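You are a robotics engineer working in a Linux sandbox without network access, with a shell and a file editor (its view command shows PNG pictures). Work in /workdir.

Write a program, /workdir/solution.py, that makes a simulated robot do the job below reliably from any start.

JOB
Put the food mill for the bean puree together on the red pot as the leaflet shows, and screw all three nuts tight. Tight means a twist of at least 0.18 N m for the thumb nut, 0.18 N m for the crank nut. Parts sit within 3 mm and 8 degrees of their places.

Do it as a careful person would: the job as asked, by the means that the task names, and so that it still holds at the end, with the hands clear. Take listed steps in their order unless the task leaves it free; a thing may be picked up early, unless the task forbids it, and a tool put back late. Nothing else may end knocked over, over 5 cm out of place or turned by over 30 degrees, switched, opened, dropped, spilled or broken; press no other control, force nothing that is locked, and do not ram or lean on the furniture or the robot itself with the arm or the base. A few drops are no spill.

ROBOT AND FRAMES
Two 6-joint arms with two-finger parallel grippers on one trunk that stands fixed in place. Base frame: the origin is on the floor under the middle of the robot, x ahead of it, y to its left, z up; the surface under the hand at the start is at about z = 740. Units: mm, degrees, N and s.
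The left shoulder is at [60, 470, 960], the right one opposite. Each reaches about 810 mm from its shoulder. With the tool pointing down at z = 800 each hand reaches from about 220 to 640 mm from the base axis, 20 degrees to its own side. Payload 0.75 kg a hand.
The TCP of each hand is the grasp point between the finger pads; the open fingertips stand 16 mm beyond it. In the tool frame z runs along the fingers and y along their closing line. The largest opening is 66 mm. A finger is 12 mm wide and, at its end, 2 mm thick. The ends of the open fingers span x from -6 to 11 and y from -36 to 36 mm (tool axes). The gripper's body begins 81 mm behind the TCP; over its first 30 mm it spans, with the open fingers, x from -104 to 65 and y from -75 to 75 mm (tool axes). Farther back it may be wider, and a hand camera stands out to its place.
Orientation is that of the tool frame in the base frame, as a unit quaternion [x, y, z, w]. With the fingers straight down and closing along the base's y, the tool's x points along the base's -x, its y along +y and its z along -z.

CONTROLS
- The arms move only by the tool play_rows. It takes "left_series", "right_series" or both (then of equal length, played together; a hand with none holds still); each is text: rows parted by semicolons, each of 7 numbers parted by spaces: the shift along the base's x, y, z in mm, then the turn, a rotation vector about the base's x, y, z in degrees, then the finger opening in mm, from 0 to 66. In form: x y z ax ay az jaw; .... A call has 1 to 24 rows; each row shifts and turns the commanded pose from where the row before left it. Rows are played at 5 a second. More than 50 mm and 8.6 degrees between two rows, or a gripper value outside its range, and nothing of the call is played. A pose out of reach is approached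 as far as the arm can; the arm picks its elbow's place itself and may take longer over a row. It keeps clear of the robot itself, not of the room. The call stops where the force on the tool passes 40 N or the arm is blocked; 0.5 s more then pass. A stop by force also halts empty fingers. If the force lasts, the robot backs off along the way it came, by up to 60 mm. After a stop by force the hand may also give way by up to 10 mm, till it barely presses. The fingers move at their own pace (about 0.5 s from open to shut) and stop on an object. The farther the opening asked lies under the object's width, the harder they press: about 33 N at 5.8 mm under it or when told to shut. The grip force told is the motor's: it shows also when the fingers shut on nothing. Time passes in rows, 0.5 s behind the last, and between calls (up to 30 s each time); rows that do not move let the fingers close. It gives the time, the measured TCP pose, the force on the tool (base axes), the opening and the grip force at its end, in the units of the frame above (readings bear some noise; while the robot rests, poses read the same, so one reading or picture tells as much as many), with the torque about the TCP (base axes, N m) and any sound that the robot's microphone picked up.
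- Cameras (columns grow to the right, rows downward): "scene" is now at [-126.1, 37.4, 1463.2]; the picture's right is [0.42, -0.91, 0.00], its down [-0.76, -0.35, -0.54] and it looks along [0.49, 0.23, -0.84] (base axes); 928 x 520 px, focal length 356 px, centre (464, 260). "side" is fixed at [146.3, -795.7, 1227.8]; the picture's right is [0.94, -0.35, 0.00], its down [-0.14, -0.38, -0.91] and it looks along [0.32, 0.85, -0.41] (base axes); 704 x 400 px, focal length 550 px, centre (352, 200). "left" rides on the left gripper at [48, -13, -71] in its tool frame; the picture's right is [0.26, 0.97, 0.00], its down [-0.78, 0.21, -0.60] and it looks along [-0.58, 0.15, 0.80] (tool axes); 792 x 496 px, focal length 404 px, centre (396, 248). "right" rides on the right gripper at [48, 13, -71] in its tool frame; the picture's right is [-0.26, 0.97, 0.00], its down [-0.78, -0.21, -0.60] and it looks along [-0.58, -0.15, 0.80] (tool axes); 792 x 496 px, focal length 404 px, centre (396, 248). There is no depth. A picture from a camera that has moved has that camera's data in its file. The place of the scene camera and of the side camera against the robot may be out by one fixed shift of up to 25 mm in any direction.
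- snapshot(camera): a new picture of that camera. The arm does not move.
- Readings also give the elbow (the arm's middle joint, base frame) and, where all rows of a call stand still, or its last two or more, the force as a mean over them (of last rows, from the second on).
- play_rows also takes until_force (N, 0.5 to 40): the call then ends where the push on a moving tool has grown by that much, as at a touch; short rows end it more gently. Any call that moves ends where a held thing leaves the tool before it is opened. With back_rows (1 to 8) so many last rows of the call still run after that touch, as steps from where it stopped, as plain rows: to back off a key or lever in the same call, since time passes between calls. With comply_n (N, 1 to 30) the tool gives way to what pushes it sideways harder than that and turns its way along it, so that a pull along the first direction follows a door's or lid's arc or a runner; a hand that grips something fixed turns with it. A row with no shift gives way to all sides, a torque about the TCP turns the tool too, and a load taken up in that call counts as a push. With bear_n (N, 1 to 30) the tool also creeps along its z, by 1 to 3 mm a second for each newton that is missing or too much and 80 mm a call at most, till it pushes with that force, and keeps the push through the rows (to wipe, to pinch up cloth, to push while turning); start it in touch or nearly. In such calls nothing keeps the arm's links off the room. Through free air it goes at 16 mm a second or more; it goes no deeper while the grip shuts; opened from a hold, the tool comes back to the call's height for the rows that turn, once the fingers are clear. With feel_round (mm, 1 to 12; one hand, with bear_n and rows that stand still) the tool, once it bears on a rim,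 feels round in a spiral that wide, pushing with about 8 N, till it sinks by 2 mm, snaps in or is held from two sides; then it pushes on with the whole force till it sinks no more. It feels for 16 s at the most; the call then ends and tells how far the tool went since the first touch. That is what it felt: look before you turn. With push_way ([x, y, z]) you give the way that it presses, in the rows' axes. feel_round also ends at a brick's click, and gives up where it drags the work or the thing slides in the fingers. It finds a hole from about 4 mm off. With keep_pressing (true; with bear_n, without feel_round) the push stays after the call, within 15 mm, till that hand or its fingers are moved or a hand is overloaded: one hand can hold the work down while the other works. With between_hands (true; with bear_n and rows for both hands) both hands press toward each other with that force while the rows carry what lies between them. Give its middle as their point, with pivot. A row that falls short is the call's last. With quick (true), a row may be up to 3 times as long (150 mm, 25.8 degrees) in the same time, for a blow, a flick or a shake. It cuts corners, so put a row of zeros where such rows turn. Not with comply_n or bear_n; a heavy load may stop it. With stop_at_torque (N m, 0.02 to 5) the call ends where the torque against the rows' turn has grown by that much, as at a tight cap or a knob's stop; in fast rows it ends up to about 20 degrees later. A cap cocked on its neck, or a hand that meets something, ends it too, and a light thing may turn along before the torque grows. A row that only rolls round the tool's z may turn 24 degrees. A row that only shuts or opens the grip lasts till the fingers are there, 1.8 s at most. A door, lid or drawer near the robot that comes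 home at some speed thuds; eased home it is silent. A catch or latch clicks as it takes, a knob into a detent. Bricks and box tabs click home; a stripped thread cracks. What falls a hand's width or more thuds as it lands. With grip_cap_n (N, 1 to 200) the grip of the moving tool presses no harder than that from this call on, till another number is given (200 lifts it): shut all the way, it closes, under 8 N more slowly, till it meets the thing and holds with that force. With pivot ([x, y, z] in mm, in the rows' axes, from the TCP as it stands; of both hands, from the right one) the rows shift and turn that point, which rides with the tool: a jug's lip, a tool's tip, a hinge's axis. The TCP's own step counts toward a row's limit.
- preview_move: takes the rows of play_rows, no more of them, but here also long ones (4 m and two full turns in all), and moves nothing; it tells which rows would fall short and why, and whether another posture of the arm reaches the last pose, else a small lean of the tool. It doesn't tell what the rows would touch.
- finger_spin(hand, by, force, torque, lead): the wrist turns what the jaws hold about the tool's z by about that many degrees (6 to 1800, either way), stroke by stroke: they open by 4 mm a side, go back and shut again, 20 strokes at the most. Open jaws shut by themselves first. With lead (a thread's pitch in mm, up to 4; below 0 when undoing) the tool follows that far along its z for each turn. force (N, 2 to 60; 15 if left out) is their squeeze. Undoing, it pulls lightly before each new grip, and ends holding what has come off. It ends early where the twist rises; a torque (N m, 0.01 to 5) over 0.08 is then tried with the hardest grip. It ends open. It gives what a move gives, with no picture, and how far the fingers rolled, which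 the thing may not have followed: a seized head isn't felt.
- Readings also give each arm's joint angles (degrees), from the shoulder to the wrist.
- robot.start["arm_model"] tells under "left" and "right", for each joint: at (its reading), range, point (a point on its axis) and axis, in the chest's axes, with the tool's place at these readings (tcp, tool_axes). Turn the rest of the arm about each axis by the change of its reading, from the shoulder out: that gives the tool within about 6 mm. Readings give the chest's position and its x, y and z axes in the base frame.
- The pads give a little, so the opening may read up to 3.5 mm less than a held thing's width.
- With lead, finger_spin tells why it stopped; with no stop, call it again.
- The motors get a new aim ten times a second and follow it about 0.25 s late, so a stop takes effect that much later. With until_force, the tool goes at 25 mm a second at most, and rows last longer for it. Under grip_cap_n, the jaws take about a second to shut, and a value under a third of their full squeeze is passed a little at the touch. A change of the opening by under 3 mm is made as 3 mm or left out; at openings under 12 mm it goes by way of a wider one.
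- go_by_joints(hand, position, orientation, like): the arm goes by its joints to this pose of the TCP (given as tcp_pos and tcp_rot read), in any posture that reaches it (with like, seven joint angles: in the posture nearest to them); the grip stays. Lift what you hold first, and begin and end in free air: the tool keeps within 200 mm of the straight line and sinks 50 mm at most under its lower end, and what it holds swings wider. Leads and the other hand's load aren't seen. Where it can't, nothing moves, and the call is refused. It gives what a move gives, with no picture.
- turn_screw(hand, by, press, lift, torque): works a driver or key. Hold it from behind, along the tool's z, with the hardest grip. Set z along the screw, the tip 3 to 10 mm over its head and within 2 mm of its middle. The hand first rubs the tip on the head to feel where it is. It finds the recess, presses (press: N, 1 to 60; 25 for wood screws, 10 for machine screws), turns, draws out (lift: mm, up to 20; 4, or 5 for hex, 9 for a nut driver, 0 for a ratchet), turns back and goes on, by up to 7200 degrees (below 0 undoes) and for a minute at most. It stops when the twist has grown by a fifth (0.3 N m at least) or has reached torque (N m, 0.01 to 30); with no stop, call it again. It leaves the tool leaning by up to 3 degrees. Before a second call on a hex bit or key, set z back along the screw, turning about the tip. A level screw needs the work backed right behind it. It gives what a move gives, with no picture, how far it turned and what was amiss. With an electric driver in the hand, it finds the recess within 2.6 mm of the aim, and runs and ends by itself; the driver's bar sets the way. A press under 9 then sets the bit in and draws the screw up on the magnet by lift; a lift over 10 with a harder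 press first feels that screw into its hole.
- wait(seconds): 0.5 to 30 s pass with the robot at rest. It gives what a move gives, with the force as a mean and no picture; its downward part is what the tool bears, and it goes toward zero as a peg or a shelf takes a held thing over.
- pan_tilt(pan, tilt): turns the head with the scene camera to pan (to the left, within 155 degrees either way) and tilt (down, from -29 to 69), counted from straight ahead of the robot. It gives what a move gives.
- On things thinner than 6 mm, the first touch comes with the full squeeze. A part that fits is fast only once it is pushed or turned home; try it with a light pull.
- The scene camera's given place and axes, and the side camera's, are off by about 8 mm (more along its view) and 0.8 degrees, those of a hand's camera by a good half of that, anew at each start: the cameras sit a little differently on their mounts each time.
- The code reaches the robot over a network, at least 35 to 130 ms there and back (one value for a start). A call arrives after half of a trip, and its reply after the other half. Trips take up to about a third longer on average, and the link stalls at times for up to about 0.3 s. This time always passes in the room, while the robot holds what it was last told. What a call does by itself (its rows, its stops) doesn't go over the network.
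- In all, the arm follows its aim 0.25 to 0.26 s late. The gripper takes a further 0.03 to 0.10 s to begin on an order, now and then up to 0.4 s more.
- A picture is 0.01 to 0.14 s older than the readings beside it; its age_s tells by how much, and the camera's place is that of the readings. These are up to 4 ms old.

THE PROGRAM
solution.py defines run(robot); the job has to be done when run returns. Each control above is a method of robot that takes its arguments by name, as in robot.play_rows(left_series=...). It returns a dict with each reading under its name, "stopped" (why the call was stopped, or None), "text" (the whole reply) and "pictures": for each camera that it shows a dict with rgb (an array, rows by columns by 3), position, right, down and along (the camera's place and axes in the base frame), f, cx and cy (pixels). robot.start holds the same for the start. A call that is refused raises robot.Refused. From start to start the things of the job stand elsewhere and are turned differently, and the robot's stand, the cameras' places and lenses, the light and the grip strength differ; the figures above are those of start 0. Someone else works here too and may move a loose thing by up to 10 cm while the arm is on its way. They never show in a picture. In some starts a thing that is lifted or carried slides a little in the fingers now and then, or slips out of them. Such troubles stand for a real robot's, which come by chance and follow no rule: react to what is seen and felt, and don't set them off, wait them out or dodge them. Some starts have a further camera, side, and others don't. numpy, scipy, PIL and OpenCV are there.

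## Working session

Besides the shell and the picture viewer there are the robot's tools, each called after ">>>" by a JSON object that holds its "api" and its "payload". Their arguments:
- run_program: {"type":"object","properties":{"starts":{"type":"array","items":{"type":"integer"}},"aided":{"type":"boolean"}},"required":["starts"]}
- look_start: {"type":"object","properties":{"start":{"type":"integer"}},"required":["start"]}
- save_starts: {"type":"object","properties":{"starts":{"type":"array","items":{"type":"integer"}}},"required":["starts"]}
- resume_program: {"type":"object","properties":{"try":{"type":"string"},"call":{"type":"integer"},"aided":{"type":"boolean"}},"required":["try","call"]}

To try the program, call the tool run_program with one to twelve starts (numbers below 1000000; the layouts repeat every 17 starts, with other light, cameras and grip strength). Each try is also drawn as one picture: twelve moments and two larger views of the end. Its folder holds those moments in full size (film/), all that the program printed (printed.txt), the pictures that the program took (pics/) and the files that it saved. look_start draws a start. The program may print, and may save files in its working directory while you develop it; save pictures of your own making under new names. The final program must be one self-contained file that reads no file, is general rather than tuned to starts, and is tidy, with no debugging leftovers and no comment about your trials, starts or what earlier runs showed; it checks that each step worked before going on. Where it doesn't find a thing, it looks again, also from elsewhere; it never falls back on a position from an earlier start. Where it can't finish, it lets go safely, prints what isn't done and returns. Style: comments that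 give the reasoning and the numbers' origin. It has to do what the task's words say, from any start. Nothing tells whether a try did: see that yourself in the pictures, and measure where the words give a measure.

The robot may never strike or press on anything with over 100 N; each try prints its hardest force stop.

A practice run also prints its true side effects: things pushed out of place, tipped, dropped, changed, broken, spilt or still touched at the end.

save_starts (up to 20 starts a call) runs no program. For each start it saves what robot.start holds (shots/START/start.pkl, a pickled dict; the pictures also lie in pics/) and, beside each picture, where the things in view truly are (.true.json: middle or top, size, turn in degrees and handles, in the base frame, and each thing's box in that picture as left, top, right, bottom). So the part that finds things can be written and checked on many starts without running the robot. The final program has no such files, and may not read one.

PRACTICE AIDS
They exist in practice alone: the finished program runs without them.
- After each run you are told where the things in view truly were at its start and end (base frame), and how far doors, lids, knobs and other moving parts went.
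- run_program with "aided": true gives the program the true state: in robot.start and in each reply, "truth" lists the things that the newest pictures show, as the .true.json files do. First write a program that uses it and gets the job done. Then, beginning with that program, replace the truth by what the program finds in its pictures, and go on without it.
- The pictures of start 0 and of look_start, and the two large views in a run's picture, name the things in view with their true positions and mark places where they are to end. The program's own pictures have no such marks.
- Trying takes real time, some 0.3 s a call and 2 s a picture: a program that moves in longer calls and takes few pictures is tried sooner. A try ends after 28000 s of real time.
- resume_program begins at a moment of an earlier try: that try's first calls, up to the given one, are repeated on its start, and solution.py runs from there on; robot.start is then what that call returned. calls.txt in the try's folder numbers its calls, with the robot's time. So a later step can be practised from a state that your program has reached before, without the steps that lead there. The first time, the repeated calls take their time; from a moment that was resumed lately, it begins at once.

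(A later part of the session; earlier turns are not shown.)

```bash
cd /workdir; cat src/d_vision.py src/e_world.py
```

```text
# ----------------------------------------------------------------------------------------
# Pictures, and fitting a model's edges to them.
# ----------------------------------------------------------------------------------------

class View:
    """One picture with what was read when it was taken."""

    def __init__(self, camera, picture, joints=None):
        self.camera, self.joints = camera, joints
        self.rgb = np.asarray(picture['rgb'])
        self.f = float(picture['f'])
        self.centre = np.array([picture['cx'], picture['cy']], float) - 0.5
        self.given = np.eye(4)
        u, _, vt = np.linalg.svd(np.array([picture['right'], picture['down'], picture['along']]).T)
        self.given[:3, :3], self.given[:3, 3] = u @ vt, picture['position']
        self.blocked = np.zeros(self.rgb.shape[:2], np.uint8)
        self.find_slopes()

    def find_slopes(self):
        # On a log scale an edge is about as strong in shadow as in sunlight.
        soft = cv2.GaussianBlur(self.rgb.astype(np.float32), (0, 0), 0.9)
        level = np.log(soft + 0.35 * soft.mean() + 10)
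        self.slopes = [cv2.Scharr(level, -1, 1, 0) / 32, cv2.Scharr(level, -1, 0, 1) / 32]

    def reduced(self, scale):
        """A copy with `scale` times as many pixels each way."""
        view = copy.copy(self)
        view.rgb, view.blocked = (cv2.resize(layer, None, fx=scale, fy=scale,
                                             interpolation=cv2.INTER_AREA)
                                  for layer in (self.rgb, self.blocked))
        view.f, view.centre = self.f * scale, (self.centre + 0.5) * scale - 0.5
        view.find_slopes()
        return view

    def project(self, points):
        return points[..., :2] / np.maximum(points[..., 2:], 1.) * self.f + self.centre

    def block(self, points, margin):
        """Mark the convex hull of these points (camera frame) as covered."""
        hull = cv2.convexHull(np.clip(self.project(points), -2e4, 2e4).astype(np.int32))
        cv2.fillConvexPoly(self.blocked, hull, 1)
        cv2.polylines(self.blocked, [hull], True, 1, 2 * margin + 1)

    def is_open(self, pixels):
        """Which of the pixels lie in the picture and aren't covered."""
        height, width = self.blocked.shape
        u, v = np.rint(pixels[..., 0]).astype(int), np.rint(pixels[..., 1]).astype(int)
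        inside = (u >= 2) & (v >= 2) & (u < width - 2) & (v < height - 2)
        return inside & (self.blocked[v * inside, u * inside] == 0)

    def edge_strength(self, pixels, normals):
        """The colour slope across the lines with these normals; 0 for edges that run otherwise."""
        grid = pixels.astype(np.float32)
        dx, dy = (cv2.remap(s, grid, None, cv2.INTER_LINEAR) for s in self.slopes)
        nx, ny = normals[:, 0, None, None], normals[:, 1, None, None]
        across, along = ((dx * nx + dy * ny) ** 2).sum(2), ((dy * nx - dx * ny) ** 2).sum(2)
        return np.sqrt(across) * (across / (across + along + 1e-9)) ** 3


class Outline:
    """The edge points of a shape at pose T (camera frame) that the picture can show."""

    def __init__(self, view, shape, T, others=()):
        eye = inv(T)[:3, 3]
        points, tangents = shape.edges(eye)
        seen = carried(T, points)
        keep = (seen[:, 2] > 25) & ~shape.hides(points, eye)
        self.possible = int(keep.sum())
        for other, T_other in others:
            back = inv(T_other)
            keep &= ~other.hides(carried(back, seen), back[:3, 3])
        pixels = view.project(seen)
        run = view.project(seen + 0.01 * tangents @ T[:3, :3].T) - pixels
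        length = np.linalg.norm(run, axis=1)
        # An edge that points at the camera shrinks to a dot and tells nothing.
        keep &= view.is_open(pixels) & (length > 0.002 * view.f / np.maximum(seen[:, 2], 1))
        self.keep = keep
        self.points, self.pixels, seen = points[keep], pixels[keep], seen[keep]
        self.normals = run[keep, ::-1] * (1, -1) / length[keep, None]
        # How far each point moves along its normal for a change of T.
        push = np.c_[self.normals, -(self.normals * seen[:, :2]).sum(1) / seen[:, 2]]
        push = (push * view.f / seen[:, 2:]) @ T[:3, :3]
        self.gain = np.c_[push, np.cross(self.points, push) * RAD]

    def __len__(self):
        return len(self.points)

    def profiles(self, view, reach, step):
        """Edge strength along each normal, from -reach to reach pixels."""
        offsets = np.arange(-reach, reach + step / 2, step)
        pixels = self.pixels[:, None] + offsets[:, None] * self.normals[:, None]
        return offsets, view.edge_strength(pixels, self.normals) * view.is_open(pixels)


FAINT_EDGE = 0.03       # log-colour slope per pixel: above the wood's grain and the sensor's


def nearest_edges(view, outline, reach):
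    """For each outline point: the offset of the best edge close by, and a weight from 0 to 1."""
    offsets, strength = outline.profiles(view, reach + 0.5, 0.5)
    left, mid, right = strength[:, :-2], strength[:, 1:-1], strength[:, 2:]
    worth = (mid >= left) * (mid > right) * mid ** 2 / (mid ** 2 + FAINT_EDGE ** 2)
    best = np.argmax(worth * np.sqrt(mid) * np.exp(-2 * (offsets[1:-1] / reach) ** 2), axis=1)
    a, b, c, weight = (x[np.arange(len(best)), best] for x in (left, mid, right, worth))
    fraction = np.clip((a - c) / np.minimum(2 * (a - 2 * b + c), -1e-9), -0.5, 0.5)
    return offsets[1:-1][best] + 0.5 * fraction, weight


def best_change(view, outline, mean, spread):
    """The change of pose that lays the outline on most edges, by annealed sampling from the
    prior (mean, spread). It looks at all points at once, so single wrong edges don't catch it."""
    rng = np.random.default_rng(0)
    gain = outline.gain @ spread
    wobble = np.linalg.norm(gain, axis=1)
    reach = int(np.clip(3 * wobble.max() + 3, 4, 40))
    _, strength = outline.profiles(view, reach, 0.5)
    peaks = strength >= cv2.dilate(strength, np.ones((1, 5), np.uint8))
    worth = (peaks * strength ** 2 / (strength ** 2 + FAINT_EDGE ** 2)).astype(np.float32)
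    base, rows = outline.gain @ mean + reach, np.arange(len(outline))
    draws = rng.standard_normal((1200, 6))
    width = max(float(np.median(wobble)) / 2.5, 1.)
    while True:
        lobe = np.exp(-0.5 * (np.arange(-int(6 * width), int(6 * width) + 1) / (2 * width)) ** 2)
        padded = np.pad(worth, ((0, 0), (len(lobe) // 2,) * 2))
        reward = np.max([w * padded[:, i:i + worth.shape[1]] for i, w in enumerate(lobe)], axis=0)
        for _ in range(2):
            where = np.clip(np.rint(2 * (base + draws @ gain.T)), 0, 4 * reach).astype(int)
            # The prior only breaks ties: three sigma cost what 4 % of the outline bring.
            score = reward[rows, where].mean(1) - 0.004 * (draws ** 2).sum(1)
            elite = draws[np.argsort(-score)[:60]]
            step = (elite[rng.integers(60, size=1140)] - elite[rng.integers(60, size=1140)])
            draws = np.vstack([elite, elite[rng.integers(60, size=1140)]
                               + step * rng.uniform(0.1, 0.8, (1140, 1))])
        if width <= 0.7:
            return mean + spread @ elite[0]
        width = max(width / 1.6, 0.7)


def best_yaw(view, part, T, others):
    """T, turned about the part's axis so that most of the outline lies on edges. This is for
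    parts that are round but for a few small features."""
    def support(yaw):
        outline = Outline(view, part.shape, T @ upright((0, 0, 0), yaw), others)
        if len(outline) < 12:
            return 0.
        offset, weight = nearest_edges(view, outline, 3.)
        # A point that the picture can't show counts as much as one that is hardly borne out.
        return np.sum(weight * np.exp(-0.5 * (offset / 1.5) ** 2) - 0.25)

    return T @ upright((0, 0, 0), max(np.arange(0, part.period, part.period / 120), key=support))


class Fit:
    """A shape fitted to a picture. Near the pose T (camera frame), the edges ask for
    root @ change = wish, each row with unit variance. `support` is the share of the
    outline that lies on an edge, `shown` the share that the picture can show at all."""

    def __init__(self, view, shape, guess, covariance, others=()):
        self.camera, self.joints, self.given = view.camera, view.joints, view.given
        self.T, self.support, self.shown = guess, 0., 0.
        spread = np.linalg.cholesky(covariance + 1e-8 * np.eye(6))
        firmness = np.linalg.inv(spread @ spread.T)
        outline = Outline(view, shape, guess, others)
        if len(outline) < 12:
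            return
        self.T = nudged(guess, best_change(view, outline, np.zeros(6), spread))
        for reach in (4., 3., 2.5, 2.):
            outline = Outline(view, shape, self.T, others)
            if len(outline) < 12:
                return
            offset, weight = nearest_edges(view, outline, reach)
            back, change = change_between(self.T, guess), np.zeros(6)
            # Neighbouring points share the model's errors: they count as 40 at 0.6 px each.
            scale = min(1., 40 / len(outline)) / 0.6 ** 2
            for _ in range(5):
                miss = offset - outline.gain @ change
                trust = scale * weight / (1 + (miss / (0.35 * reach)) ** 2) ** 2
                normal = outline.gain.T @ (trust[:, None] * outline.gain)
                pull = outline.gain.T @ (trust * offset)
                change = np.linalg.solve(normal + firmness, pull + firmness @ back)
            self.T = nudged(self.T, change)
        self.root = np.linalg.cholesky(normal + 1e-7 * np.eye(6)).T
        self.wish = np.linalg.solve(self.root.T, pull - normal @ change)
        self.support = float(np.mean(weight * np.exp(-0.5 * (miss / 1.2) ** 2)))
        self.shown = len(outline) / outline.possible


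# ----------------------------------------------------------------------------------------
# Where things are and how the robot is really built: one least-squares problem over all fits.
# ----------------------------------------------------------------------------------------

class Chain:
    """The joints of one arm: waist, shoulder, elbow, forearm roll, wrist pitch, wrist roll.
    With all at zero the arm points straight up. Lengths come from the robot's arm_model."""

    def __init__(self, start, hand):
        model = start['arm_model'][hand]
        used = [i for i, (low, high) in enumerate(model['range']) if high > low]
        points = np.array(model['point'], float)[used]
        self.limits = np.array(model['range'], float)[used]
        self.shoulder = points[1] + np.rint(start['chest position'])
        self.sense = float(np.sign(model['axis'][0][2]))       # the left arm is a mirror image
        self.upper, self.fore = norm(points[2] - points[1]), norm(points[4] - points[2])
        self.hand = norm(model['tcp'] - points[4])
        # The elbow stands to the front of the upper arm's line by this angle.
        self.crook = np.arccos((points[2] - points[1])[2] / self.upper) / RAD
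        forward = heading(self.sense * model['at'][0]) @ (points[2] - points[1])
        self.crook = np.sign(forward) * self.crook - model['at'][1]

    def frames(self, q):
        """The pose of each joint's link, and last that of the tool."""
        s, T, out = self.sense, pose(self.shoulder), []
        elbow = self.upper * np.array([np.sin(self.crook * RAD), 0, np.cos(self.crook * RAD)])
        for place, turn in (((0, 0, 0), (0, 0, s * q[0])), ((0, 0, 0), (0, q[1], 0)),
                            (elbow, (0, q[2], 0)), ((0, 0, self.fore), (0, 0, s * q[3])),
                            ((0, 0, 0), (0, q[4], 0)), ((0, 0, self.hand), (0, 0, s * q[5]))):
            T = T @ pose(place, turn)
            out.append(T)
        return out

    def tool(self, q):
        return self.frames(q)[-1]

    def axes(self, q):
        """Direction of each joint's axis, and a point on it."""
        F = self.frames(q)
        return (np.array([f[:3, 1] if i in (1, 2, 4) else self.sense * f[:3, 2]
                          for i, f in enumerate(F)]), np.array([f[:3, 3] for f in F]))

    def stretch(self, T):
        """Distance from the shoulder to the wrist when the tool is at T."""
        return norm(T[:3, 3] - self.hand * T[:3, 2] - self.shoulder)

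    def joints(self, T):
        """The joint angles (elbow up, wrist bent down) for tool pose T, or for the nearest."""
        wrist = T[:3, 3] - self.hand * T[:3, 2] - self.shoulder
        a, b, waist = self.upper, self.fore, bearing(wrist)
        bend = np.arccos(np.clip((wrist @ wrist - a * a - b * b) / (2 * a * b), -1, 1))
        rise = np.arctan2(norm(wrist[:2]), wrist[2]) - np.arctan2(b * np.sin(bend),
                                                                  a + b * np.cos(bend))
        M = (inv(upright((0, 0, 0), waist) @ pose(turn=(0, (rise + bend) / RAD, 0))) @ T)
        return np.array([self.sense * waist, rise / RAD - self.crook, bend / RAD + self.crook,
                         self.sense * bearing(M[:2, 2]), np.arccos(np.clip(M[2, 2], -1, 1)) / RAD,
                         self.sense * bearing((-M[2, 0], M[2, 1]))])

    def levers(self, q):
        """How far elbow, wrist and TCP stand out beyond the joint before them, in metres."""
        F = self.frames(q)
        return np.diff([F[0][:3, 0] @ F[i][:3, 3] for i in (1, 2, 4, 5)]) / 1000

    def weight(self, q):
        """Gravity's torque on shoulder, elbow and wrist pitch, each about 1 at full stretch."""
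        upper, fore, hand = self.levers(q)
        return np.array([0, 1.8 * upper + 1.3 * fore + 0.4 * hand, 2.8 * fore + 0.8 * hand, 0,
                         5 * hand, 0])


class Thing:
    """A part on the table, on other parts or in a hand, with the fits since it last moved."""

    def __init__(self, part, hand=None, rise=None):
        """`rise` is the height of its underside above the table, if that is known."""
        self.part, self.hand, self.rise = part, hand, rise
        self.T = self.prior = self.firmness = self.fits = None
        # Its covariance if the robot's unknowns were known, and how it follows them.
        self.covariance = self.follows = None

    @property
    def place(self):
        return self.T[:3, 3].copy()


class World:
    """The unknowns are the table's height, each camera's place on its mount, each arm's joint
    zeros, sag and stand, and the pose of every Thing."""

    MOUNT, ZERO, SAG, STAND = slice(0, 6), slice(6, 12), slice(12, 18), slice(18, 24)
    # Priors, from the errors that the robot's description gives for cameras and readings.
    ARM_SIGMA = ([4, 4, 4, .5, .5, .5] + [1, 1, 1, 2, 2, 2.5] + [1e-3, .2, .2, 1e-3, .2, 1e-3]
                 + [2, 2, 1, .15, .15, 1e-3])
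    HEAD_SIGMA = [15, 15, 15, .8, .8, .8] + [1e-3] * 18
    JITTER = np.array([.15, .15, .15, .04, .04, .04])          # of one picture's camera pose

    def __init__(self, start):
        self.chains = {hand: Chain(start, hand) for hand in ('left', 'right')}
        self.mounts = {}
        for hand in self.chains:
            tool = from_quaternion(start[hand + '_tcp_pos'], start[hand + '_tcp_rot'])
            self.mounts[hand] = inv(tool) @ View(hand, start['pictures'][hand]).given
        self.first = {'left': 1, 'right': 25, 'scene': 49}
        sigma = np.array([4.] + 2 * self.ARM_SIGMA + self.HEAD_SIGMA)
        self.values, self.covariance = np.zeros(len(sigma)), np.diag(sigma ** 2)
        # The normal equations of the priors and of the forgotten fits.
        self.firmness, self.pull = np.diag(sigma ** -2), np.zeros(len(sigma))
        self.things = []

    @property
    def table(self):
        return 740. + self.values[0]

    def errors(self, camera):
        return self.values[self.first[camera]:self.first[camera] + 24]

    def true_joints(self, hand, q):
        errors = self.errors(hand)
        return q + errors[self.ZERO] + errors[self.SAG] * self.chains[hand].weight(q)

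    def stand(self, hand):
        base = pose(self.chains[hand].shoulder)
        return nudged(base, self.errors(hand)[self.STAND]) @ inv(base)

    def tool(self, hand, q):
        """Where the tool truly is when the joints read q."""
        return self.stand(hand) @ self.chains[hand].tool(self.true_joints(hand, q))

    def joints_for(self, hand, T):
        """What the joints read when the tool truly is at T."""
        true = self.chains[hand].joints(inv(self.stand(hand)) @ T)
        return 2 * true - self.true_joints(hand, true)

    def mount(self, hand):
        return nudged(self.mounts[hand], self.errors(hand)[self.MOUNT])

    def eye(self, view):
        """Where the camera truly was."""
        if view.joints is None:
            return nudged(view.given, self.errors('scene')[self.MOUNT])
        return self.tool(view.camera, view.joints) @ self.mount(view.camera)

    def seen_from(self, view, thing):
        """The thing's pose in the camera's frame."""
        return inv(self.mount(view.camera) if thing.hand else self.eye(view)) @ thing.T

    def assume(self, thing, T, sigma):
        """Start afresh with the thing at T in the base frame; `sigma` tells how sure that is
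        along the part's own axes. In a hand, both go by the tool's axes, and the part pivots
        between the pads."""
        if thing in self.things:
            self.forget(thing)
        if thing.rise is not None:
            T = shifted(T, UP * (self.table + thing.rise - T[2, 3]))
        spread = np.diag(np.array(sigma, float))
        if thing.hand:
            R, lever = T[:3, :3].T, T[:3, 3] - PAD
            spread = np.block([[R, R @ np.cross(np.eye(3), lever).T * RAD], [0 * R, R]]) @ spread
        thing.T, thing.prior, thing.fits = T, T, []
        thing.firmness = np.linalg.inv(spread @ spread.T)
        self.things.append(thing)
        self.condense(thing)
        return thing

    def suppose(self, thing, T, sigma):
        """The same for a trial, which is not kept."""
        self.things.remove(self.assume(thing, T, sigma))
        return thing

    def forget(self, thing):
        """Keep just what the thing's fits tell about the robot."""
        H, g, _ = self.condense(thing)
        self.firmness, self.pull = self.firmness + H, self.pull + g + H @ self.values
        self.things.remove(thing)

    def sensitivity(self, view, thing):
        """The thing's pose in the camera's frame, and how it changes with the robot's unknowns
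        and with the camera's own jitter."""
        T = self.seen_from(view, thing)

        def about(axes, points):                # the camera turns: the thing goes the other way
            return np.c_[np.cross(axes, points) * RAD, -axes].T

        def frame_moves(F):
            slide = np.r_[-F[:3, :3], np.zeros((3, 3))]
            return np.c_[slide, about(F[:3, :3].T, F[:3, 3])]

        whole = np.zeros((6, len(self.values)))
        J = whole[:, self.first[view.camera]:]
        J[:, self.MOUNT] = frame_moves(inv(T))
        if view.joints is not None and not thing.hand:
            chain = self.chains[view.camera]
            axes, points = chain.axes(self.true_joints(view.camera, view.joints))
            local = inv(thing.T) @ self.stand(view.camera)
            J[:, self.ZERO] = about(axes @ local[:3, :3].T, carried(local, points))
            J[:, self.SAG] = J[:, self.ZERO] * chain.weight(view.joints)
            J[:, self.STAND] = frame_moves(local @ pose(chain.shoulder))
        return T, whole, J[:, self.MOUNT] * self.JITTER * (0.5 if thing.hand else 1)

    def expect(self, view, thing):
        """The pose in which the picture should show the thing, and its covariance."""
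        T, J, jitter = self.sensitivity(view, thing)
        J = J + thing.follows
        return T, J @ self.covariance @ J.T + thing.covariance + jitter @ jitter.T

    def condense(self, thing, fresh=None):
        """The normal equations that the thing gives for the robot's unknowns once its own are
        eliminated, and its own step. A fit that disagrees with the others counts less."""
        n = len(self.values)
        H, g, firm = np.zeros((n + 6, n + 6)), np.zeros(n + 6), thing.firmness.copy()
        if thing.rise is not None:
            pair, tie, firm[2, 2] = [0, n + 2], np.array([1, -1]) * firm[2, 2], 0
            H[np.ix_(pair, pair)] += np.array([tie, -tie])
            g[pair] += tie * (thing.T[2, 3] - self.table - thing.rise)
        H[n:, n:] += firm
        g[n:] += firm @ change_between(thing.T, thing.prior)
        for fit in thing.fits:
            T, J, jitter = self.sensitivity(fit, thing)
            noise = fit.root @ jitter
            white = np.linalg.inv(np.linalg.cholesky(np.eye(6) + noise @ noise.T))
            miss = white @ (fit.wish - fit.root @ change_between(fit.T, T))
            J = white @ fit.root @ np.c_[J, np.eye(6)]
            weight = 1. if fit is fresh else 1 / (1 + miss @ miss / 25)
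            H, g = H + weight * J.T @ J, g + weight * J.T @ miss
        thing.covariance = np.linalg.inv(H[n:, n:])
        thing.follows = -thing.covariance @ H[n:, :n]
        step = thing.covariance @ g[n:]
        return H[:n, :n] + H[:n, n:] @ thing.follows, g[:n] - H[:n, n:] @ step, step

    def learn(self, thing, fit):
        """Take in one more fit, by two Gauss-Newton steps."""
        thing.fits.append(fit)
        for fresh in (fit, None):
            Hs, gs, steps = zip(*(self.condense(other, fresh) for other in self.things))
            self.covariance = np.linalg.inv(self.firmness + sum(Hs))
            change = self.covariance @ (self.pull - self.firmness @ self.values + sum(gs))
            self.values += change
            for other, step in zip(self.things, steps):
                other.T = nudged(other.T, step + other.follows @ change)
```

```bash
cd /workdir; cat src/f_arm.py src/g_find.py
```

```text
# ----------------------------------------------------------------------------------------
# Moving an arm whose joints are soft and have friction.
# ----------------------------------------------------------------------------------------

class Trouble(Exception):
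    """A step didn't work; the text says what was seen or felt."""


class Arm:
    """A joint rests anywhere within a dead band round its aim, and that band sags with the
    load. So each aim leads the wanted angle by the sag and by half the band, and the rest is
    corrected from the readings. Only changes of the aim are sent, never the aim itself."""

    # Degrees, from the difference between commanded and read angles.
    SAG = np.array([0, -1.55, -.75, 0, 0, 0])
    BAND, BAND_PER_LOAD = np.array([.2, .05, .45, .12, .12, .25]), np.array([0, .93, 0, 0, 0, 0])
    # Turning a big joint back by less than this is less exact than making up for it elsewhere.
    LEAST_RETURN = np.array([.25, .25, .5, .04, .04, .1])
    # What errors cost: 1 mm sideways as much as 2.5 mm of height, 2 degrees of lean, 0.5 of yaw.
    COST = np.array([1, 1, .4, .5, .5, 2])
    OPEN = 66.

    def __init__(self, robot, world, hand):
        self.robot, self.world, self.hand, self.chain = robot, world, hand, world.chains[hand]
        self.jaw = self.OPEN
        self.take_over(robot.start)

    def read(self, reply):
        T = from_quaternion(reply[self.hand + '_tcp_pos'], reply[self.hand + '_tcp_rot'])
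        self.q, self.width = self.chain.joints(T), reply[self.hand + '_gripper_width']
        self.twist = -float(T[:3, 2] @ reply[self.hand + '_ft_torque'])     # what the hand exerts
        return reply

    def take_over(self, reply):
        """After a call in which the robot chose the aim, assume it is the read pose."""
        self.read(reply)
        self.way = np.zeros(6)
        self.aim = self.q + self.lead(self.q, self.way)
        return reply

    @property
    def tool(self):
        return self.world.tool(self.hand, self.q)

    def band(self, q):
        return self.BAND + self.BAND_PER_LOAD * np.abs(self.chain.weight(q))

    def lead(self, q, way):
        return self.SAG * self.chain.weight(q) + way * self.band(q)

    def play(self, steps, **options):
        rows = ['%.3f %.3f %.3f %.4f %.4f %.4f %.1f' % (*step, self.jaw) for step in steps]
        for first in range(0, len(rows), 24):
            series = {self.hand + '_series': ';'.join(rows[first:first + 24])}
            reply = self.read(self.robot.play_rows(**series, **options))
            if reply['stopped']:
                self.take_over(reply)
                if 'stop_at_torque' in options:
                    break
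                raise Trouble('the %s arm was stopped: %s' % (self.hand, reply['stopped']))
        return reply

    def follow(self, path, rest, touching=False):
        """Run through the joint angles in `path`, a row each, then stand for `rest` rows.
        Unless the tool may be touching something, the lag is then taken to be the dead band."""
        start, way = self.q, self.way.copy()
        moved, before, aims = np.zeros(6, bool), self.q, [self.aim]
        for q in np.clip(path, *(self.chain.limits + (1, -1)).T):
            moving = np.abs(q - before) > 1e-4
            way[moving], moved = np.sign(q - before)[moving], moved | moving
            if before is start:                 # take up the slack before anything moves
                aims.append(np.where(moving, start + self.lead(start, way), self.aim))
            aims.append(np.where(moved, q + self.lead(q, way), self.aim))
            before = q
        steps, poses = [], [self.chain.tool(aim) for aim in aims]
        for A, B in zip(poses, poses[1:]):
            step = np.r_[(B - A)[:3, 3], rotvec((B @ inv(A))[:3, :3])]
            count = int(np.ceil(max(norm(step[:3]) / 48, norm(step[3:]) / 8.4, 1e-6)))
            steps += [step / count] * count
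        self.aim, self.way = aims[-1], way
        self.play(steps + [np.zeros(6)] * rest)
        if not touching:
            self.aim = np.where(moved, self.q + self.lead(self.q, way), self.aim)

    def swing(self, T, speed=40., rest=3):
        """A long move, with all joints turning evenly: so it neither cuts through the arm's own
        stand nor straightens the wrist or rolls it past its stop. Where the tool would dip on
        the way, it is raised. `speed` is the most mm in a row."""
        start, goal = self.q, self.world.joints_for(self.hand, T)
        poses = [self.chain.tool(q) for q in np.linspace(start, goal, 9)]
        steps = np.array([change_between(A, B) for A, B in zip(poses, poses[1:])])
        length, angle = (np.linalg.norm(part, axis=1).sum() for part in np.hsplit(steps, 2))
        count = int(np.ceil(max(length / speed, angle / min(8., speed / 4)))) + 2
        # The first and last two rows are shorter, so that a held part isn't jerked.
        pace, path = np.minimum(np.minimum(np.arange(count), np.arange(count)[::-1]) + 1, 3), []
        for share in np.cumsum(pace) / pace.sum():
            q = start + share * (goal - start)
            tool = self.chain.tool(q)
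            dip = (poses[0] + share * (poses[-1] - poses[0]) - tool)[2, 3]
            path.append(self.chain.joints(shifted(tool, UP * dip)) if dip > .5 else q)
        self.follow(path, rest)

    def toward(self, T, point):
        """Joint angles that bring `point` (tool frame) to its place under T and spare the
        joints tiny returns."""
        goal = self.world.joints_for(self.hand, T)
        step = goal - self.q
        axes, points = self.chain.axes(goal)
        tip = carried(self.chain.tool(goal), point)
        J = self.COST[:, None] * np.c_[np.cross(axes, tip - points) * RAD, axes].T
        hold, wanted = np.zeros(6, bool), J @ step
        for _ in range(3):
            hold |= np.abs(step) < np.where(step * self.way > 0, 0.03, self.LEAST_RETURN)
            A = J * ~hold
            start = (goal - self.q) * ~hold
            step = start + np.linalg.solve(A.T @ A + 0.05 * np.eye(6), A.T @ (wanted - A @ start))
        return self.q + step

    def glide(self, T, point=(0, 0, 0), speed=6., rest=3, touching=False):
        """A short, straight move."""
        goal = self.toward(T, point)
        A, B = self.chain.tool(self.q), self.chain.tool(goal)
        change = change_between(A, B)
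        count = int(np.ceil(max(norm(change[:3]), 3 * norm(change[3:]), 1e-6) / speed))
        still = np.abs(goal - self.q) < 1e-6
        path = [np.where(still, self.q, self.chain.joints(blend(A, B, (i + 1) / count)))
                for i in range(count)]
        self.follow(path, rest, touching)

    def error(self, T, point=(0, 0, 0)):
        """How far `point` (base axes) and the tool's turn are from their places under T."""
        tool = self.tool
        return np.r_[carried(tool, point) - carried(T, point), rotvec((tool @ inv(T))[:3, :3])]

    def settle(self, T, point=(0, 0, 0), within=0.3, tries=6):
        """Correct until `point` is within so many mm sideways; height and lean count less."""
        for _ in range(tries):
            error = self.error(T, point)
            if (norm(error[:2]) < within and abs(error[2]) < 1 + 5 * within
                    and norm(error[3:5]) < 0.6 + within and abs(error[5]) < 0.05 + within):
                return True
            self.glide(T, point, speed=3.)
        return False

    def haul(self, T, within):
        """Bring the tool to T against a drag: aim beyond T by as much as it has lagged."""
        beyond = T
        for _ in range(4):
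            if norm(self.error(T)[:2]) < within:
                break
            beyond = shifted(beyond, -np.r_[np.clip(self.error(T)[:2], -10, 10), 0])
            self.glide(beyond, speed=3., touching=True)
        self.follow([self.q], 1)                # let the pull go before the fingers do

    @property
    def rolled(self):
        """The last joint's angle about the tool's z, which is clockwise seen from above."""
        return self.chain.sense * self.q[5]

    def roll(self, to, rate=23.5, **options):
        """Turn the last joint alone, by `rate` degrees a row."""
        angle, axis = to - self.rolled, self.chain.tool(self.aim)[:3, 2]
        count = int(np.ceil(abs(angle) / rate + 1e-6))
        reply = self.play([np.r_[0, 0, 0, axis * angle / count]] * count, **options)
        self.aim[5], self.way[5] = self.q[5], 0
        return reply

    def grip(self, opening, force=200):
        """Set the fingers and tell the opening that they reach."""
        self.jaw = float(np.clip(opening, 0, self.OPEN))
        self.play([np.zeros(6)], grip_cap_n=force)
        return self.width

    def look(self):
        picture = self.robot.snapshot(camera=self.hand)['pictures'][self.hand]
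        return View(self.hand, picture, self.q)


# ----------------------------------------------------------------------------------------
# Finding parts whose place isn't known: by their edges and colours, and by the calm round them.
# ----------------------------------------------------------------------------------------

PLATFORM = (186., 836.)                         # front edge and top of the plate under the arms
WORK_AREA = np.array([(170., -620.), (760., 820.)])            # x and y of all that arms reach
LEAFLET_AREA = WORK_AREA + [(400, 0), (200, 0)]                # it stands behind the parts

# Points on each part's surface, by their colour. The parts are looked for in this order.
MARKS = {
    POT: {'red': circle(95.5, 50, 16), 'pale': np.r_[circle(45, 6), circle(88, 60)]},
    LEAFLET: {'pale': [(x, .61 * z - 93, z) for x in (-190, -60, 60, 190) for z in (15, 120, 240)]},
    BOWL: {'dark': [(x, y, 77) for x in (-138, -115, 115, 138) for y in (-7, 7)]},
    PADDLE: {'pale': circle(40, 14, 12), 'dark': circle(10.5, 29.5)},
    SIEVE: {'pale': np.r_[circle(48, 3.5), circle(28, 3.5), circle(11, 3.5)]},
    BAR: {'pale': [(x, 0, 10.2) for x in (-95, -70, -45, -20, 20, 45, 70, 95)]},
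    CRANK: {'pale': [(x, y, 9) for x in (14, 28, 42) for y in (-5, 5)],
            'warm': [(KNOB, 0, 46.5)]},
    BUSH: {'pale': np.r_[circle(12.3, 24), circle(9.5, 41.2)]},
    CRANK_NUT: {'red': circle(6, 22.2, 4)},
    THUMB_NUT: {'dark': circle(6, 19, 4)},      # last, since any dark hole looks much like one
}


@functools.lru_cache(maxsize=None)
def surroundings(part):
    """Points on the table, about 13 mm outside the part."""
    if part is LEAFLET:
        return np.array([(x, -106, 0) for x in np.linspace(-200, 200, 7)]
                        + [(x, .61 * z - 92, z) for x in (-228, 228) for z in range(0, 150, 25)])
    rings = part.bodies
    points = np.vstack([circle(r + 13, 0, 12) + (x, y, 0) for x, y, _, r, _ in rings])
    apart = np.hypot(points[:, :1] - rings[:, 0], points[:, 1:2] - rings[:, 1]) - rings[:, 3]
    points = points[apart.min(1) > 11]
    return points[::len(points) // 16 + 1]


def grid(low, high, step):
    """Points of the plane z = 0, as an array of rows by columns by 3."""
    x, y = (np.arange(low[i], high[i] + step / 4, step) for i in (0, 1))
    return np.stack(np.meshgrid(x, y, [0.], indexing='ij'), -1)[:, :, 0]


class Finder:
    """Maps of one picture, at about 2.5 mm a pixel, in which many poses are scored at once."""

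    DIRECTIONS = 8

    def __init__(self, world, view):
        self.table, self.eye = world.table, world.eye(view)
        self.view = view.reduced(min(1., (self.eye[2, 3] - self.table) / view.f / 2))
        dx, dy = self.view.slopes
        edges = []
        for normal in circle(1, 0, 2 * self.DIRECTIONS)[:self.DIRECTIONS]:
            across = ((dx * normal[0] + dy * normal[1]) ** 2).sum(2)
            along = ((dy * normal[0] - dx * normal[1]) ** 2).sum(2)
            square = across * (across / (across + along + 1e-9)) ** 6
            edges.append(cv2.GaussianBlur(square / (square + (1.5 * FAINT_EDGE) ** 2), (0, 0), 0.7))
        # Steel and plastic are neutral and wood is warm, though hardly so in the window's glare.
        # That glare also greys black parts, so dark means darker than what is round it.
        r, g, b = cv2.GaussianBlur(self.view.rgb.astype(np.float32), (0, 0), 0.6).transpose(2, 0, 1)
        self.warmth, self.rosiness = (r - b) / (r + b + 20), (r - g) / (r + g + 20)
        red, warm = ramp(self.rosiness - .45 * self.warmth, .06, .14), ramp(self.warmth, .07, .19)
        backdrop = cv2.morphologyEx(np.ascontiguousarray(r), cv2.MORPH_CLOSE, np.ones((25, 25)))
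        dark, plain = ramp(r / (backdrop + 1), .8, .55), (1 - red) * (1 - warm)
        colours = {'red': red, 'warm': warm * (1 - red), 'dark': plain * dark,
                   'pale': plain * ramp(r / np.median(r), .35, .6) * (1 - .6 * dark),
                   'calm': 1 - np.max(edges, axis=0)}
        self.layer = {name: self.DIRECTIONS + i for i, name in enumerate(colours)}
        self.maps = np.array(edges + list(colours.values()), np.float32)
        self.cover([(x, y, PLATFORM[1]) for x in (60, PLATFORM[0]) for y in (-560, 560)])

    def cover(self, points):
        """Nothing is to be found within the convex hull of these points."""
        points = carried(inv(self.eye), points)
        if points[:, 2].min() > 20:
            self.view.block(points, 0)
        blocked = self.view.blocked > 0
        blocked[[0, -1]] = blocked[:, [0, -1]] = True
        self.maps[:, blocked] = -1

    def explain(self, part, T):
        """The part is known to be at T: no other can be found in its pixels."""
        if part is LEAFLET:
            return self.cover(carried(T, part.shape.points))
        for x, y, _, radius, top in part.bodies:
            self.cover(carried(T, np.r_[circle(.9 * radius, 0, 12), circle(radius, top, 12)]
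                               + (x, y, 0)))

    def pixels(self, points, shifts):
        """Row and column of each point after each shift."""
        back = inv(self.eye)
        seen = (carried(back, points).T[:, None].astype(np.float32)
                + (back[:3, :3] @ shifts.T)[..., None].astype(np.float32))
        zoom = self.view.f / np.maximum(seen[2], 1)
        return tuple(np.clip(seen[i] * zoom + np.float32(self.view.centre[i] + .5), 0,
                             self.maps.shape[2 - i] - 1).astype(np.int32) for i in (1, 0))

    def mean(self, layers, points, shifts):
        """The maps' mean at the points, for each shift. Covered points weigh a third."""
        values = self.maps[(layers, *self.pixels(points, shifts))]
        covered = (values < 0).sum(1)
        return (values.sum(1) + covered) / (len(points) - covered * 2 / 3 + 1e-3)

    def table_top(self):
        """The outline of the wooden table within the work area."""
        places = grid(*WORK_AREA, 4.)
        where = self.pixels([self.table * UP], places.reshape(-1, 3))
        warmth = self.warmth[where] * (self.rosiness[where] > .03)
        wood = (warmth > .6 * np.percentile(warmth, 80)).reshape(places.shape[:2]).astype(np.uint8)
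        wood = cv2.morphologyEx(wood, cv2.MORPH_OPEN, np.ones((13, 13)))       # drops its legs
        return cv2.convexHull(places[wood > 0][:, :2].astype(np.float32))

    def likeness(self, part, T, shifts, colours):
        """How well the colours at these points of the part agree, after each shift."""
        eye, score = (inv(T) @ self.eye)[:3, 3], 1.
        for colour, points in colours.items():
            points = np.array(points, float)
            points = carried(T, points[~part.shape.hides(points, eye)])
            score = score * (.2 + .8 * self.mean(self.layer[colour], points, shifts))
        return score

    def scores(self, part, T, shifts, most_points):
        """How well the part's edges and colours agree at T, moved by each of the shifts."""
        eye, seen = (inv(T) @ self.eye)[:3, 3], inv(self.eye) @ T
        points, tangents = part.shape.edges(eye)
        keep = np.flatnonzero(~part.shape.hides(points, eye))
        keep = keep[::len(keep) // most_points + 1]
        run = (self.view.project(carried(seen, points[keep] + tangents[keep]))
               - self.view.project(carried(seen, points[keep])))
        layers = np.rint(np.arctan2(-run[:, 0], run[:, 1]) / np.pi * self.DIRECTIONS).astype(int)
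        return (self.mean(layers % self.DIRECTIONS, carried(T, points[keep]), shifts)
                * self.likeness(part, T, shifts, MARKS[part]))

    def search(self, part, area, allowed=None):
        """A few likely (score, pose) pairs for the part on the table, with its x and y within
        the area and near the `allowed` outline."""
        def best_of(place, step, shifts, roughly):
            # The leaflet faces the robot.
            yaws = np.arange(-120, -60, 3) if part is LEAFLET else np.arange(0, part.period or 1, step)
            poses = [upright(place, yaw) for yaw in yaws]
            scores = np.array([self.scores(part, T, shifts, 40 if roughly else 400) for T in poses])
            turn, around = scores.argmax(0), {'calm': surroundings(part)}
            scores = scores.max(0)
            for k in np.unique(turn):
                scores[turn == k] *= self.likeness(part, poses[k], shifts[turn == k], around)
            i = np.argmax(scores)
            return float(scores[i]), shifted(poses[turn[i]], shifts[i])

        step, found = 5 if part is BAR else 12, []
        tile = grid((-80, -80), (75, 75), 5.).reshape(-1, 3)
        for place in grid(area[0] + 80, area[1] + 79, 160.).reshape(-1, 3) + self.table * UP:
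            shifts = tile[[np.all(p < area[1]) and (
                allowed is None or cv2.pointPolygonTest(allowed, tuple(p), True) > -25)
                for p in (place + tile)[:, :2]]]
            if len(shifts):
                found.append(best_of(place, step, shifts, True))
        near = grid((-4.5, -4.5), (4.5, 4.5), 1.5).reshape(-1, 3)
        return [best_of(T[:3, 3], step / 2, near, False)
                for _, T in sorted(found, key=lambda entry: -entry[0])[:3]]
```

```bash
cd /workdir; cat src/h_plan.py
```

```text
# ----------------------------------------------------------------------------------------
# Choosing grasps and places: what is in reach, and what keeps the hand clear.
# ----------------------------------------------------------------------------------------

DOWN = pose(turn=(0, 180, 0))
FORK = np.array([3., 0, 2])     # where the knob lies between the fingers, in the tool's frame
REACH = 588.            # shoulder to wrist; the arm is straight at 606, and soft just before


def level(T):
    """The tool pose T, set straight down."""
    return righted(T @ DOWN) @ DOWN


def within_reach(chain, T):
    """The tool pose T, drawn in toward the shoulder as far as it has to be."""
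    wrist = T[:3, 3] - chain.hand * T[:3, 2] - chain.shoulder
    farthest = np.sqrt(max((REACH + 6) ** 2 - wrist[2] ** 2, 0))
    return shifted(T, -heading(bearing(wrist)) * max(norm(wrist[:2]) - farthest, 0))


@functools.lru_cache(maxsize=None)
def hand_points(opening):
    """Points on the outside of the gripper, in the tool's frame."""
    points = []
    for depth in np.arange(0, 97, 6.):          # the fingers widen from the tips to their slides
        back, front = max(-1.8 - .36 * depth, -25), 7.8 + .21 * depth if depth < 45 else 32
        points += [(x, side * (opening / 2 + y), FINGERTIP - depth)
                   for x in np.linspace(back, front, 2 + int(depth / 18)) for side in (1, -1)
                   for y in (0, min(2.5 + .43 * depth, 31))]
    points += [(x, y, -81) for x in np.linspace(-104, 65, 13) for y in np.linspace(-75, 75, 11)]
    points += [(x, y, -58) for x in (40, 53, 66) for y in (-28, -14, 0, 14, 28)]       # camera
    points += [(*(60 * heading(a))[:2], z) for a in range(0, 360, 45) for z in (-140, -210)]
    return np.array(points)


def bodies_at(part, T):
    """The part's rings (x, y, inner radius, outer radius, top) in the base frame."""
    rings = part.bodies.copy()
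    tops = carried(T, rings[:, [0, 1, 4]])
    rings[:, :2], rings[:, 4] = tops[:, :2], tops[:, 2]
    return rings


def gap_between(these, those):
    """The least distance between two sets of rings in plan view."""
    apart = np.hypot(these[:, :1] - those[:, 0], these[:, 1:2] - those[:, 1])
    return float((apart - these[:, 3:4] - those[:, 3]).min())


class Room:
    """What a hand must keep clear of. Hands come from above, so everything counts as solid
    from its top down."""

    def __init__(self, world, things, reserved=(), spare=0.):
        """`reserved` are further rings that have to stay free. Plans for later keep `spare` mm
        in hand, since things will then be measured a little differently."""
        self.world, self.spare = world, spare
        stands = [(*chain.shoulder[:2], 0, 75, 1000) for chain in world.chains.values()]
        self.rings = np.vstack([stands, *reserved] + [bodies_at(t.part, t.T) for t in things])

    def gaps(self, T, opening):
        """The hand's distance from each ring and from the platform. The robot itself keeps off
        that as if the fingers were wide open."""
        points, rings = carried(T, hand_points(round(opening))), self.rings
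        rings = rings[np.linalg.norm(rings[:, :2] - T[:2, 3], axis=1) < rings[:, 3] + 260]
        radius = np.hypot(points[:, :1] - rings[:, 0], points[:, 1:2] - rings[:, 1])
        aside = np.maximum(np.maximum(rings[:, 2] - radius, radius - rings[:, 3]), 0)
        above = np.maximum(points[:, 2:] - rings[:, 4], 0)
        widest = carried(T, hand_points(round(Arm.OPEN)))
        platform = np.hypot(*np.maximum(widest[:, ::2] - PLATFORM, 0).T).min()
        return np.r_[np.hypot(aside, above).min(0), platform]

    def gap_round(self, part, T):
        """How far the part, standing at T, is from the others in plan view."""
        own = bodies_at(part, T)
        return min(gap_between(own, self.rings), (own[:, 0] - own[:, 3]).min() - PLATFORM[0])

    def cost(self, hand, T, opening, least_gap=5.):
        """How awkward the tool pose is; infinite if it is out of reach or too tight."""
        chain = self.world.chains[hand]
        if chain.stretch(T) >= REACH - 2 * self.spare:
            return np.inf
        q = self.world.joints_for(hand, T)
        play = np.minimum(q - chain.limits[:, 0], chain.limits[:, 1] - q)
        if q[4] < 14 or abs(q[3]) > 140 or np.any(play < (8, 1.5, 8, 8, 8, 8)):
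            return np.inf
        gaps = self.gaps(T, opening)
        if gaps.min() < least_gap + self.spare:
            return np.inf
        return (float(np.sum(np.maximum(24 - gaps, 0) ** 2)) / 20 + (abs(q[3]) + abs(q[5])) / 40
                + max(25 - q[4], 0) / 2 + max(chain.stretch(T) - 540, 0) ** 2 / 250)

    def cost_of_grasp(self, hand, part, T, grasp):
        """The same for a grasp of the part at T. Far out, the hand has to draw in as it rises,
        so the part needs room on that side till it is over the mill's studs."""
        cost = grasp.cost + self.cost(hand, T @ grasp.G, grasp.grip.opening)
        if cost < np.inf:
            raised = shifted(T @ grasp.G, UP * (BOWL_SEAT + BOWL.height))
            drawn = (within_reach(self.world.chains[hand], raised) - raised)[:3, 3]
            if drawn.any() and self.gap_round(part, shifted(T, drawn)) < 6:
                return np.inf
        return cost


class Grasp:
    """A tool pose `G` in a part's frame: turned by `yaw`, tilted about the closing line so as
    to reach farther, and leaning across it so as to keep clear of something."""

    def __init__(self, grip, yaw, tilt=0., lean=0.):
        self.grip, self.yaw, self.tilt, self.lean = grip, yaw, tilt, lean
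        R = upright((0, 0, 0), yaw) @ pose(turn=(0, -tilt, 0)) @ pose(turn=(lean, 0, 0)) @ DOWN
        corners = [(x, y * (grip.opening / 2 + 2.5), FINGERTIP)
                   for x in (-1.8, 7.8) for y in (1, -1)]
        lowest = carried(R, corners)[:, 2].min()
        self.G = shifted(R, grip.place - np.r_[carried(R, grip.pad)[:2], lowest])
        self.cost = abs(tilt) / 3 + abs(lean)

    @property
    def held(self):
        """The part's pose in the tool's frame: the flat pads square it up when they close."""
        return inv(Grasp(self.grip, self.yaw, self.tilt).G)


@functools.lru_cache(maxsize=None)
def grasps(part, for_fitting):
    """Parts are fitted with the tool upright; they are only carried over with a tilt."""
    found = []
    for grip in part.grips:
        if grip.for_fitting or not for_fitting:
            tilts = (0,) if for_fitting else (0, 10, 20, 28, 35, 40, 44, 48, -10, -20, -28)
            leans = (0, 8, -8) if part in (BAR, CRANK) and grip.for_fitting else (0,)
            found += [Grasp(grip, yaw, tilt, lean)
                      for tilt in tilts for yaw in grip.yaws for lean in leans]
    return found


def turns(part):
    """The turns about its axis after which the part is the same as before."""
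    return range(0, 360, part.period or 15)


def best_turn(room, part, seat, held, opening, rolls=(-180, 180)):
    """The cost and the pose of the part for the handiest way to lay it on its seat, with the
    wrist's roll within the given range."""
    chain, choices = room.world.chains['left'], []
    for turn in turns(part):
        T = seat @ upright((0, 0, 0), turn)
        handy = rolls[0] < chain.sense * chain.joints(T @ inv(held))[5] < rolls[1]
        choices.append((room.cost('left', T @ inv(held), opening, 0) if handy else np.inf, T))
    return min(choices, key=lambda choice: choice[0])


def crank_side(world, T):
    """Of the two ways along the bar of a mill at T, the one toward the right shoulder."""
    toward = bearing(world.chains['right'].shoulder - T[:3, 3])
    return toward + wrap(yaw_of(T) - toward, 180)


def mill_at(world, T):
    """The rings of the whole mill on a pot at T."""
    T = upright(T[:3, 3], crank_side(world, T))
    parts = [(BOWL, 0), (PADDLE, 0), (CRANK, 0), (THUMB_NUT, STUD), (THUMB_NUT, -STUD)]
    return np.vstack([bodies_at(POT, T)] + [bodies_at(part, T @ pose((x, 0, SEAT[part])))
                                            for part, x in parts])


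def fork_round_knob(room, crank):
    """The cost and the pose for the right hand to reach in from the side, its camera on top
    and its fingers either side of the crank's knob. The left hand needs the room above."""
    knob, choices = carried(crank, (KNOB, 0, 37)), []
    for aside in range(-45, 46, 5):
        for pitch in (15, 20):
            R = (upright((0, 0, 0), yaw_of(crank) + 180 + aside) @ pose(turn=(0, 90 + pitch, 0))
                 @ upright((0, 0, 0), 180))
            T = shifted(R, knob - carried(R, FORK))
            choices.append((room.cost('right', T, 30, 2) + abs(aside) / 6 + pitch / 5, T))
    return min(choices, key=lambda choice: choice[0])


def fitting_grasp(room, part, T, seat):
    """The left hand's best grasp of the part at T for laying it on its seat, or None."""
    best, least = None, np.inf
    for grasp in grasps(part, True):
        cost = room.cost_of_grasp('left', part, T, grasp)
        if cost < least and part.period and seat is not None:
            cost += best_turn(room, part, seat, grasp.held, grasp.grip.opening)[0]
        if cost < least:
            best, least = grasp, cost
    return best


def carrying_grasps(room, hand, part, T):
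    """The hand's possible grasps of the part at T: the best for each grip and tilt."""
    best = {}
    for grasp in grasps(part, False):
        key = (id(grasp.grip), grasp.tilt)
        cost = room.cost_of_grasp(hand, part, T, grasp)
        if cost < best.get(key, (np.inf,))[0]:
            best[key] = (cost, grasp)
    return sorted(best.values(), key=lambda choice: choice[0])


UPRIGHT, TILTED, RIGHT_HAND = 0, 1, 2           # a part's ways to be taken, the handiest first


def can_take(room, way, part, T, seat=None):
    if way == UPRIGHT:
        return fitting_grasp(room, part, T, seat) is not None
    return any(room.cost_of_grasp('left' if way == TILTED else 'right', part, T, grasp) < np.inf
               for grasp in grasps(part, False))


def plan_carry(room, hand, part, T, spots, suits):
    """A grasp at T and a pose on one of the (ranked) spots that `suits`, or None."""
    choices, best, least = carrying_grasps(room, hand, part, T), None, np.inf
    shoulder = room.world.chains[hand].shoulder
    for spot_cost, spot in spots:
        # The part turns with the arm's waist, and the wrist can add to that.
        swing = bearing(spot - shoulder) - bearing(T[:3, 3] - shoulder)
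        for grasp_cost, grasp in choices:
            for turn in (0, 25, -25, 50, -50, 90, -90):
                if spot_cost + grasp_cost >= least:
                    break
                there = upright(spot, yaw_of(T) + swing + turn)
                there = there @ pose(-grasp.grip.place * (1, 1, 0))
                if room.gap_round(part, there) < 10:
                    continue
                cost = spot_cost + grasp_cost + room.cost_of_grasp(hand, part, there, grasp)
                if cost < least and suits(there):
                    best, least = (grasp, there), cost
                    break
    return best
```

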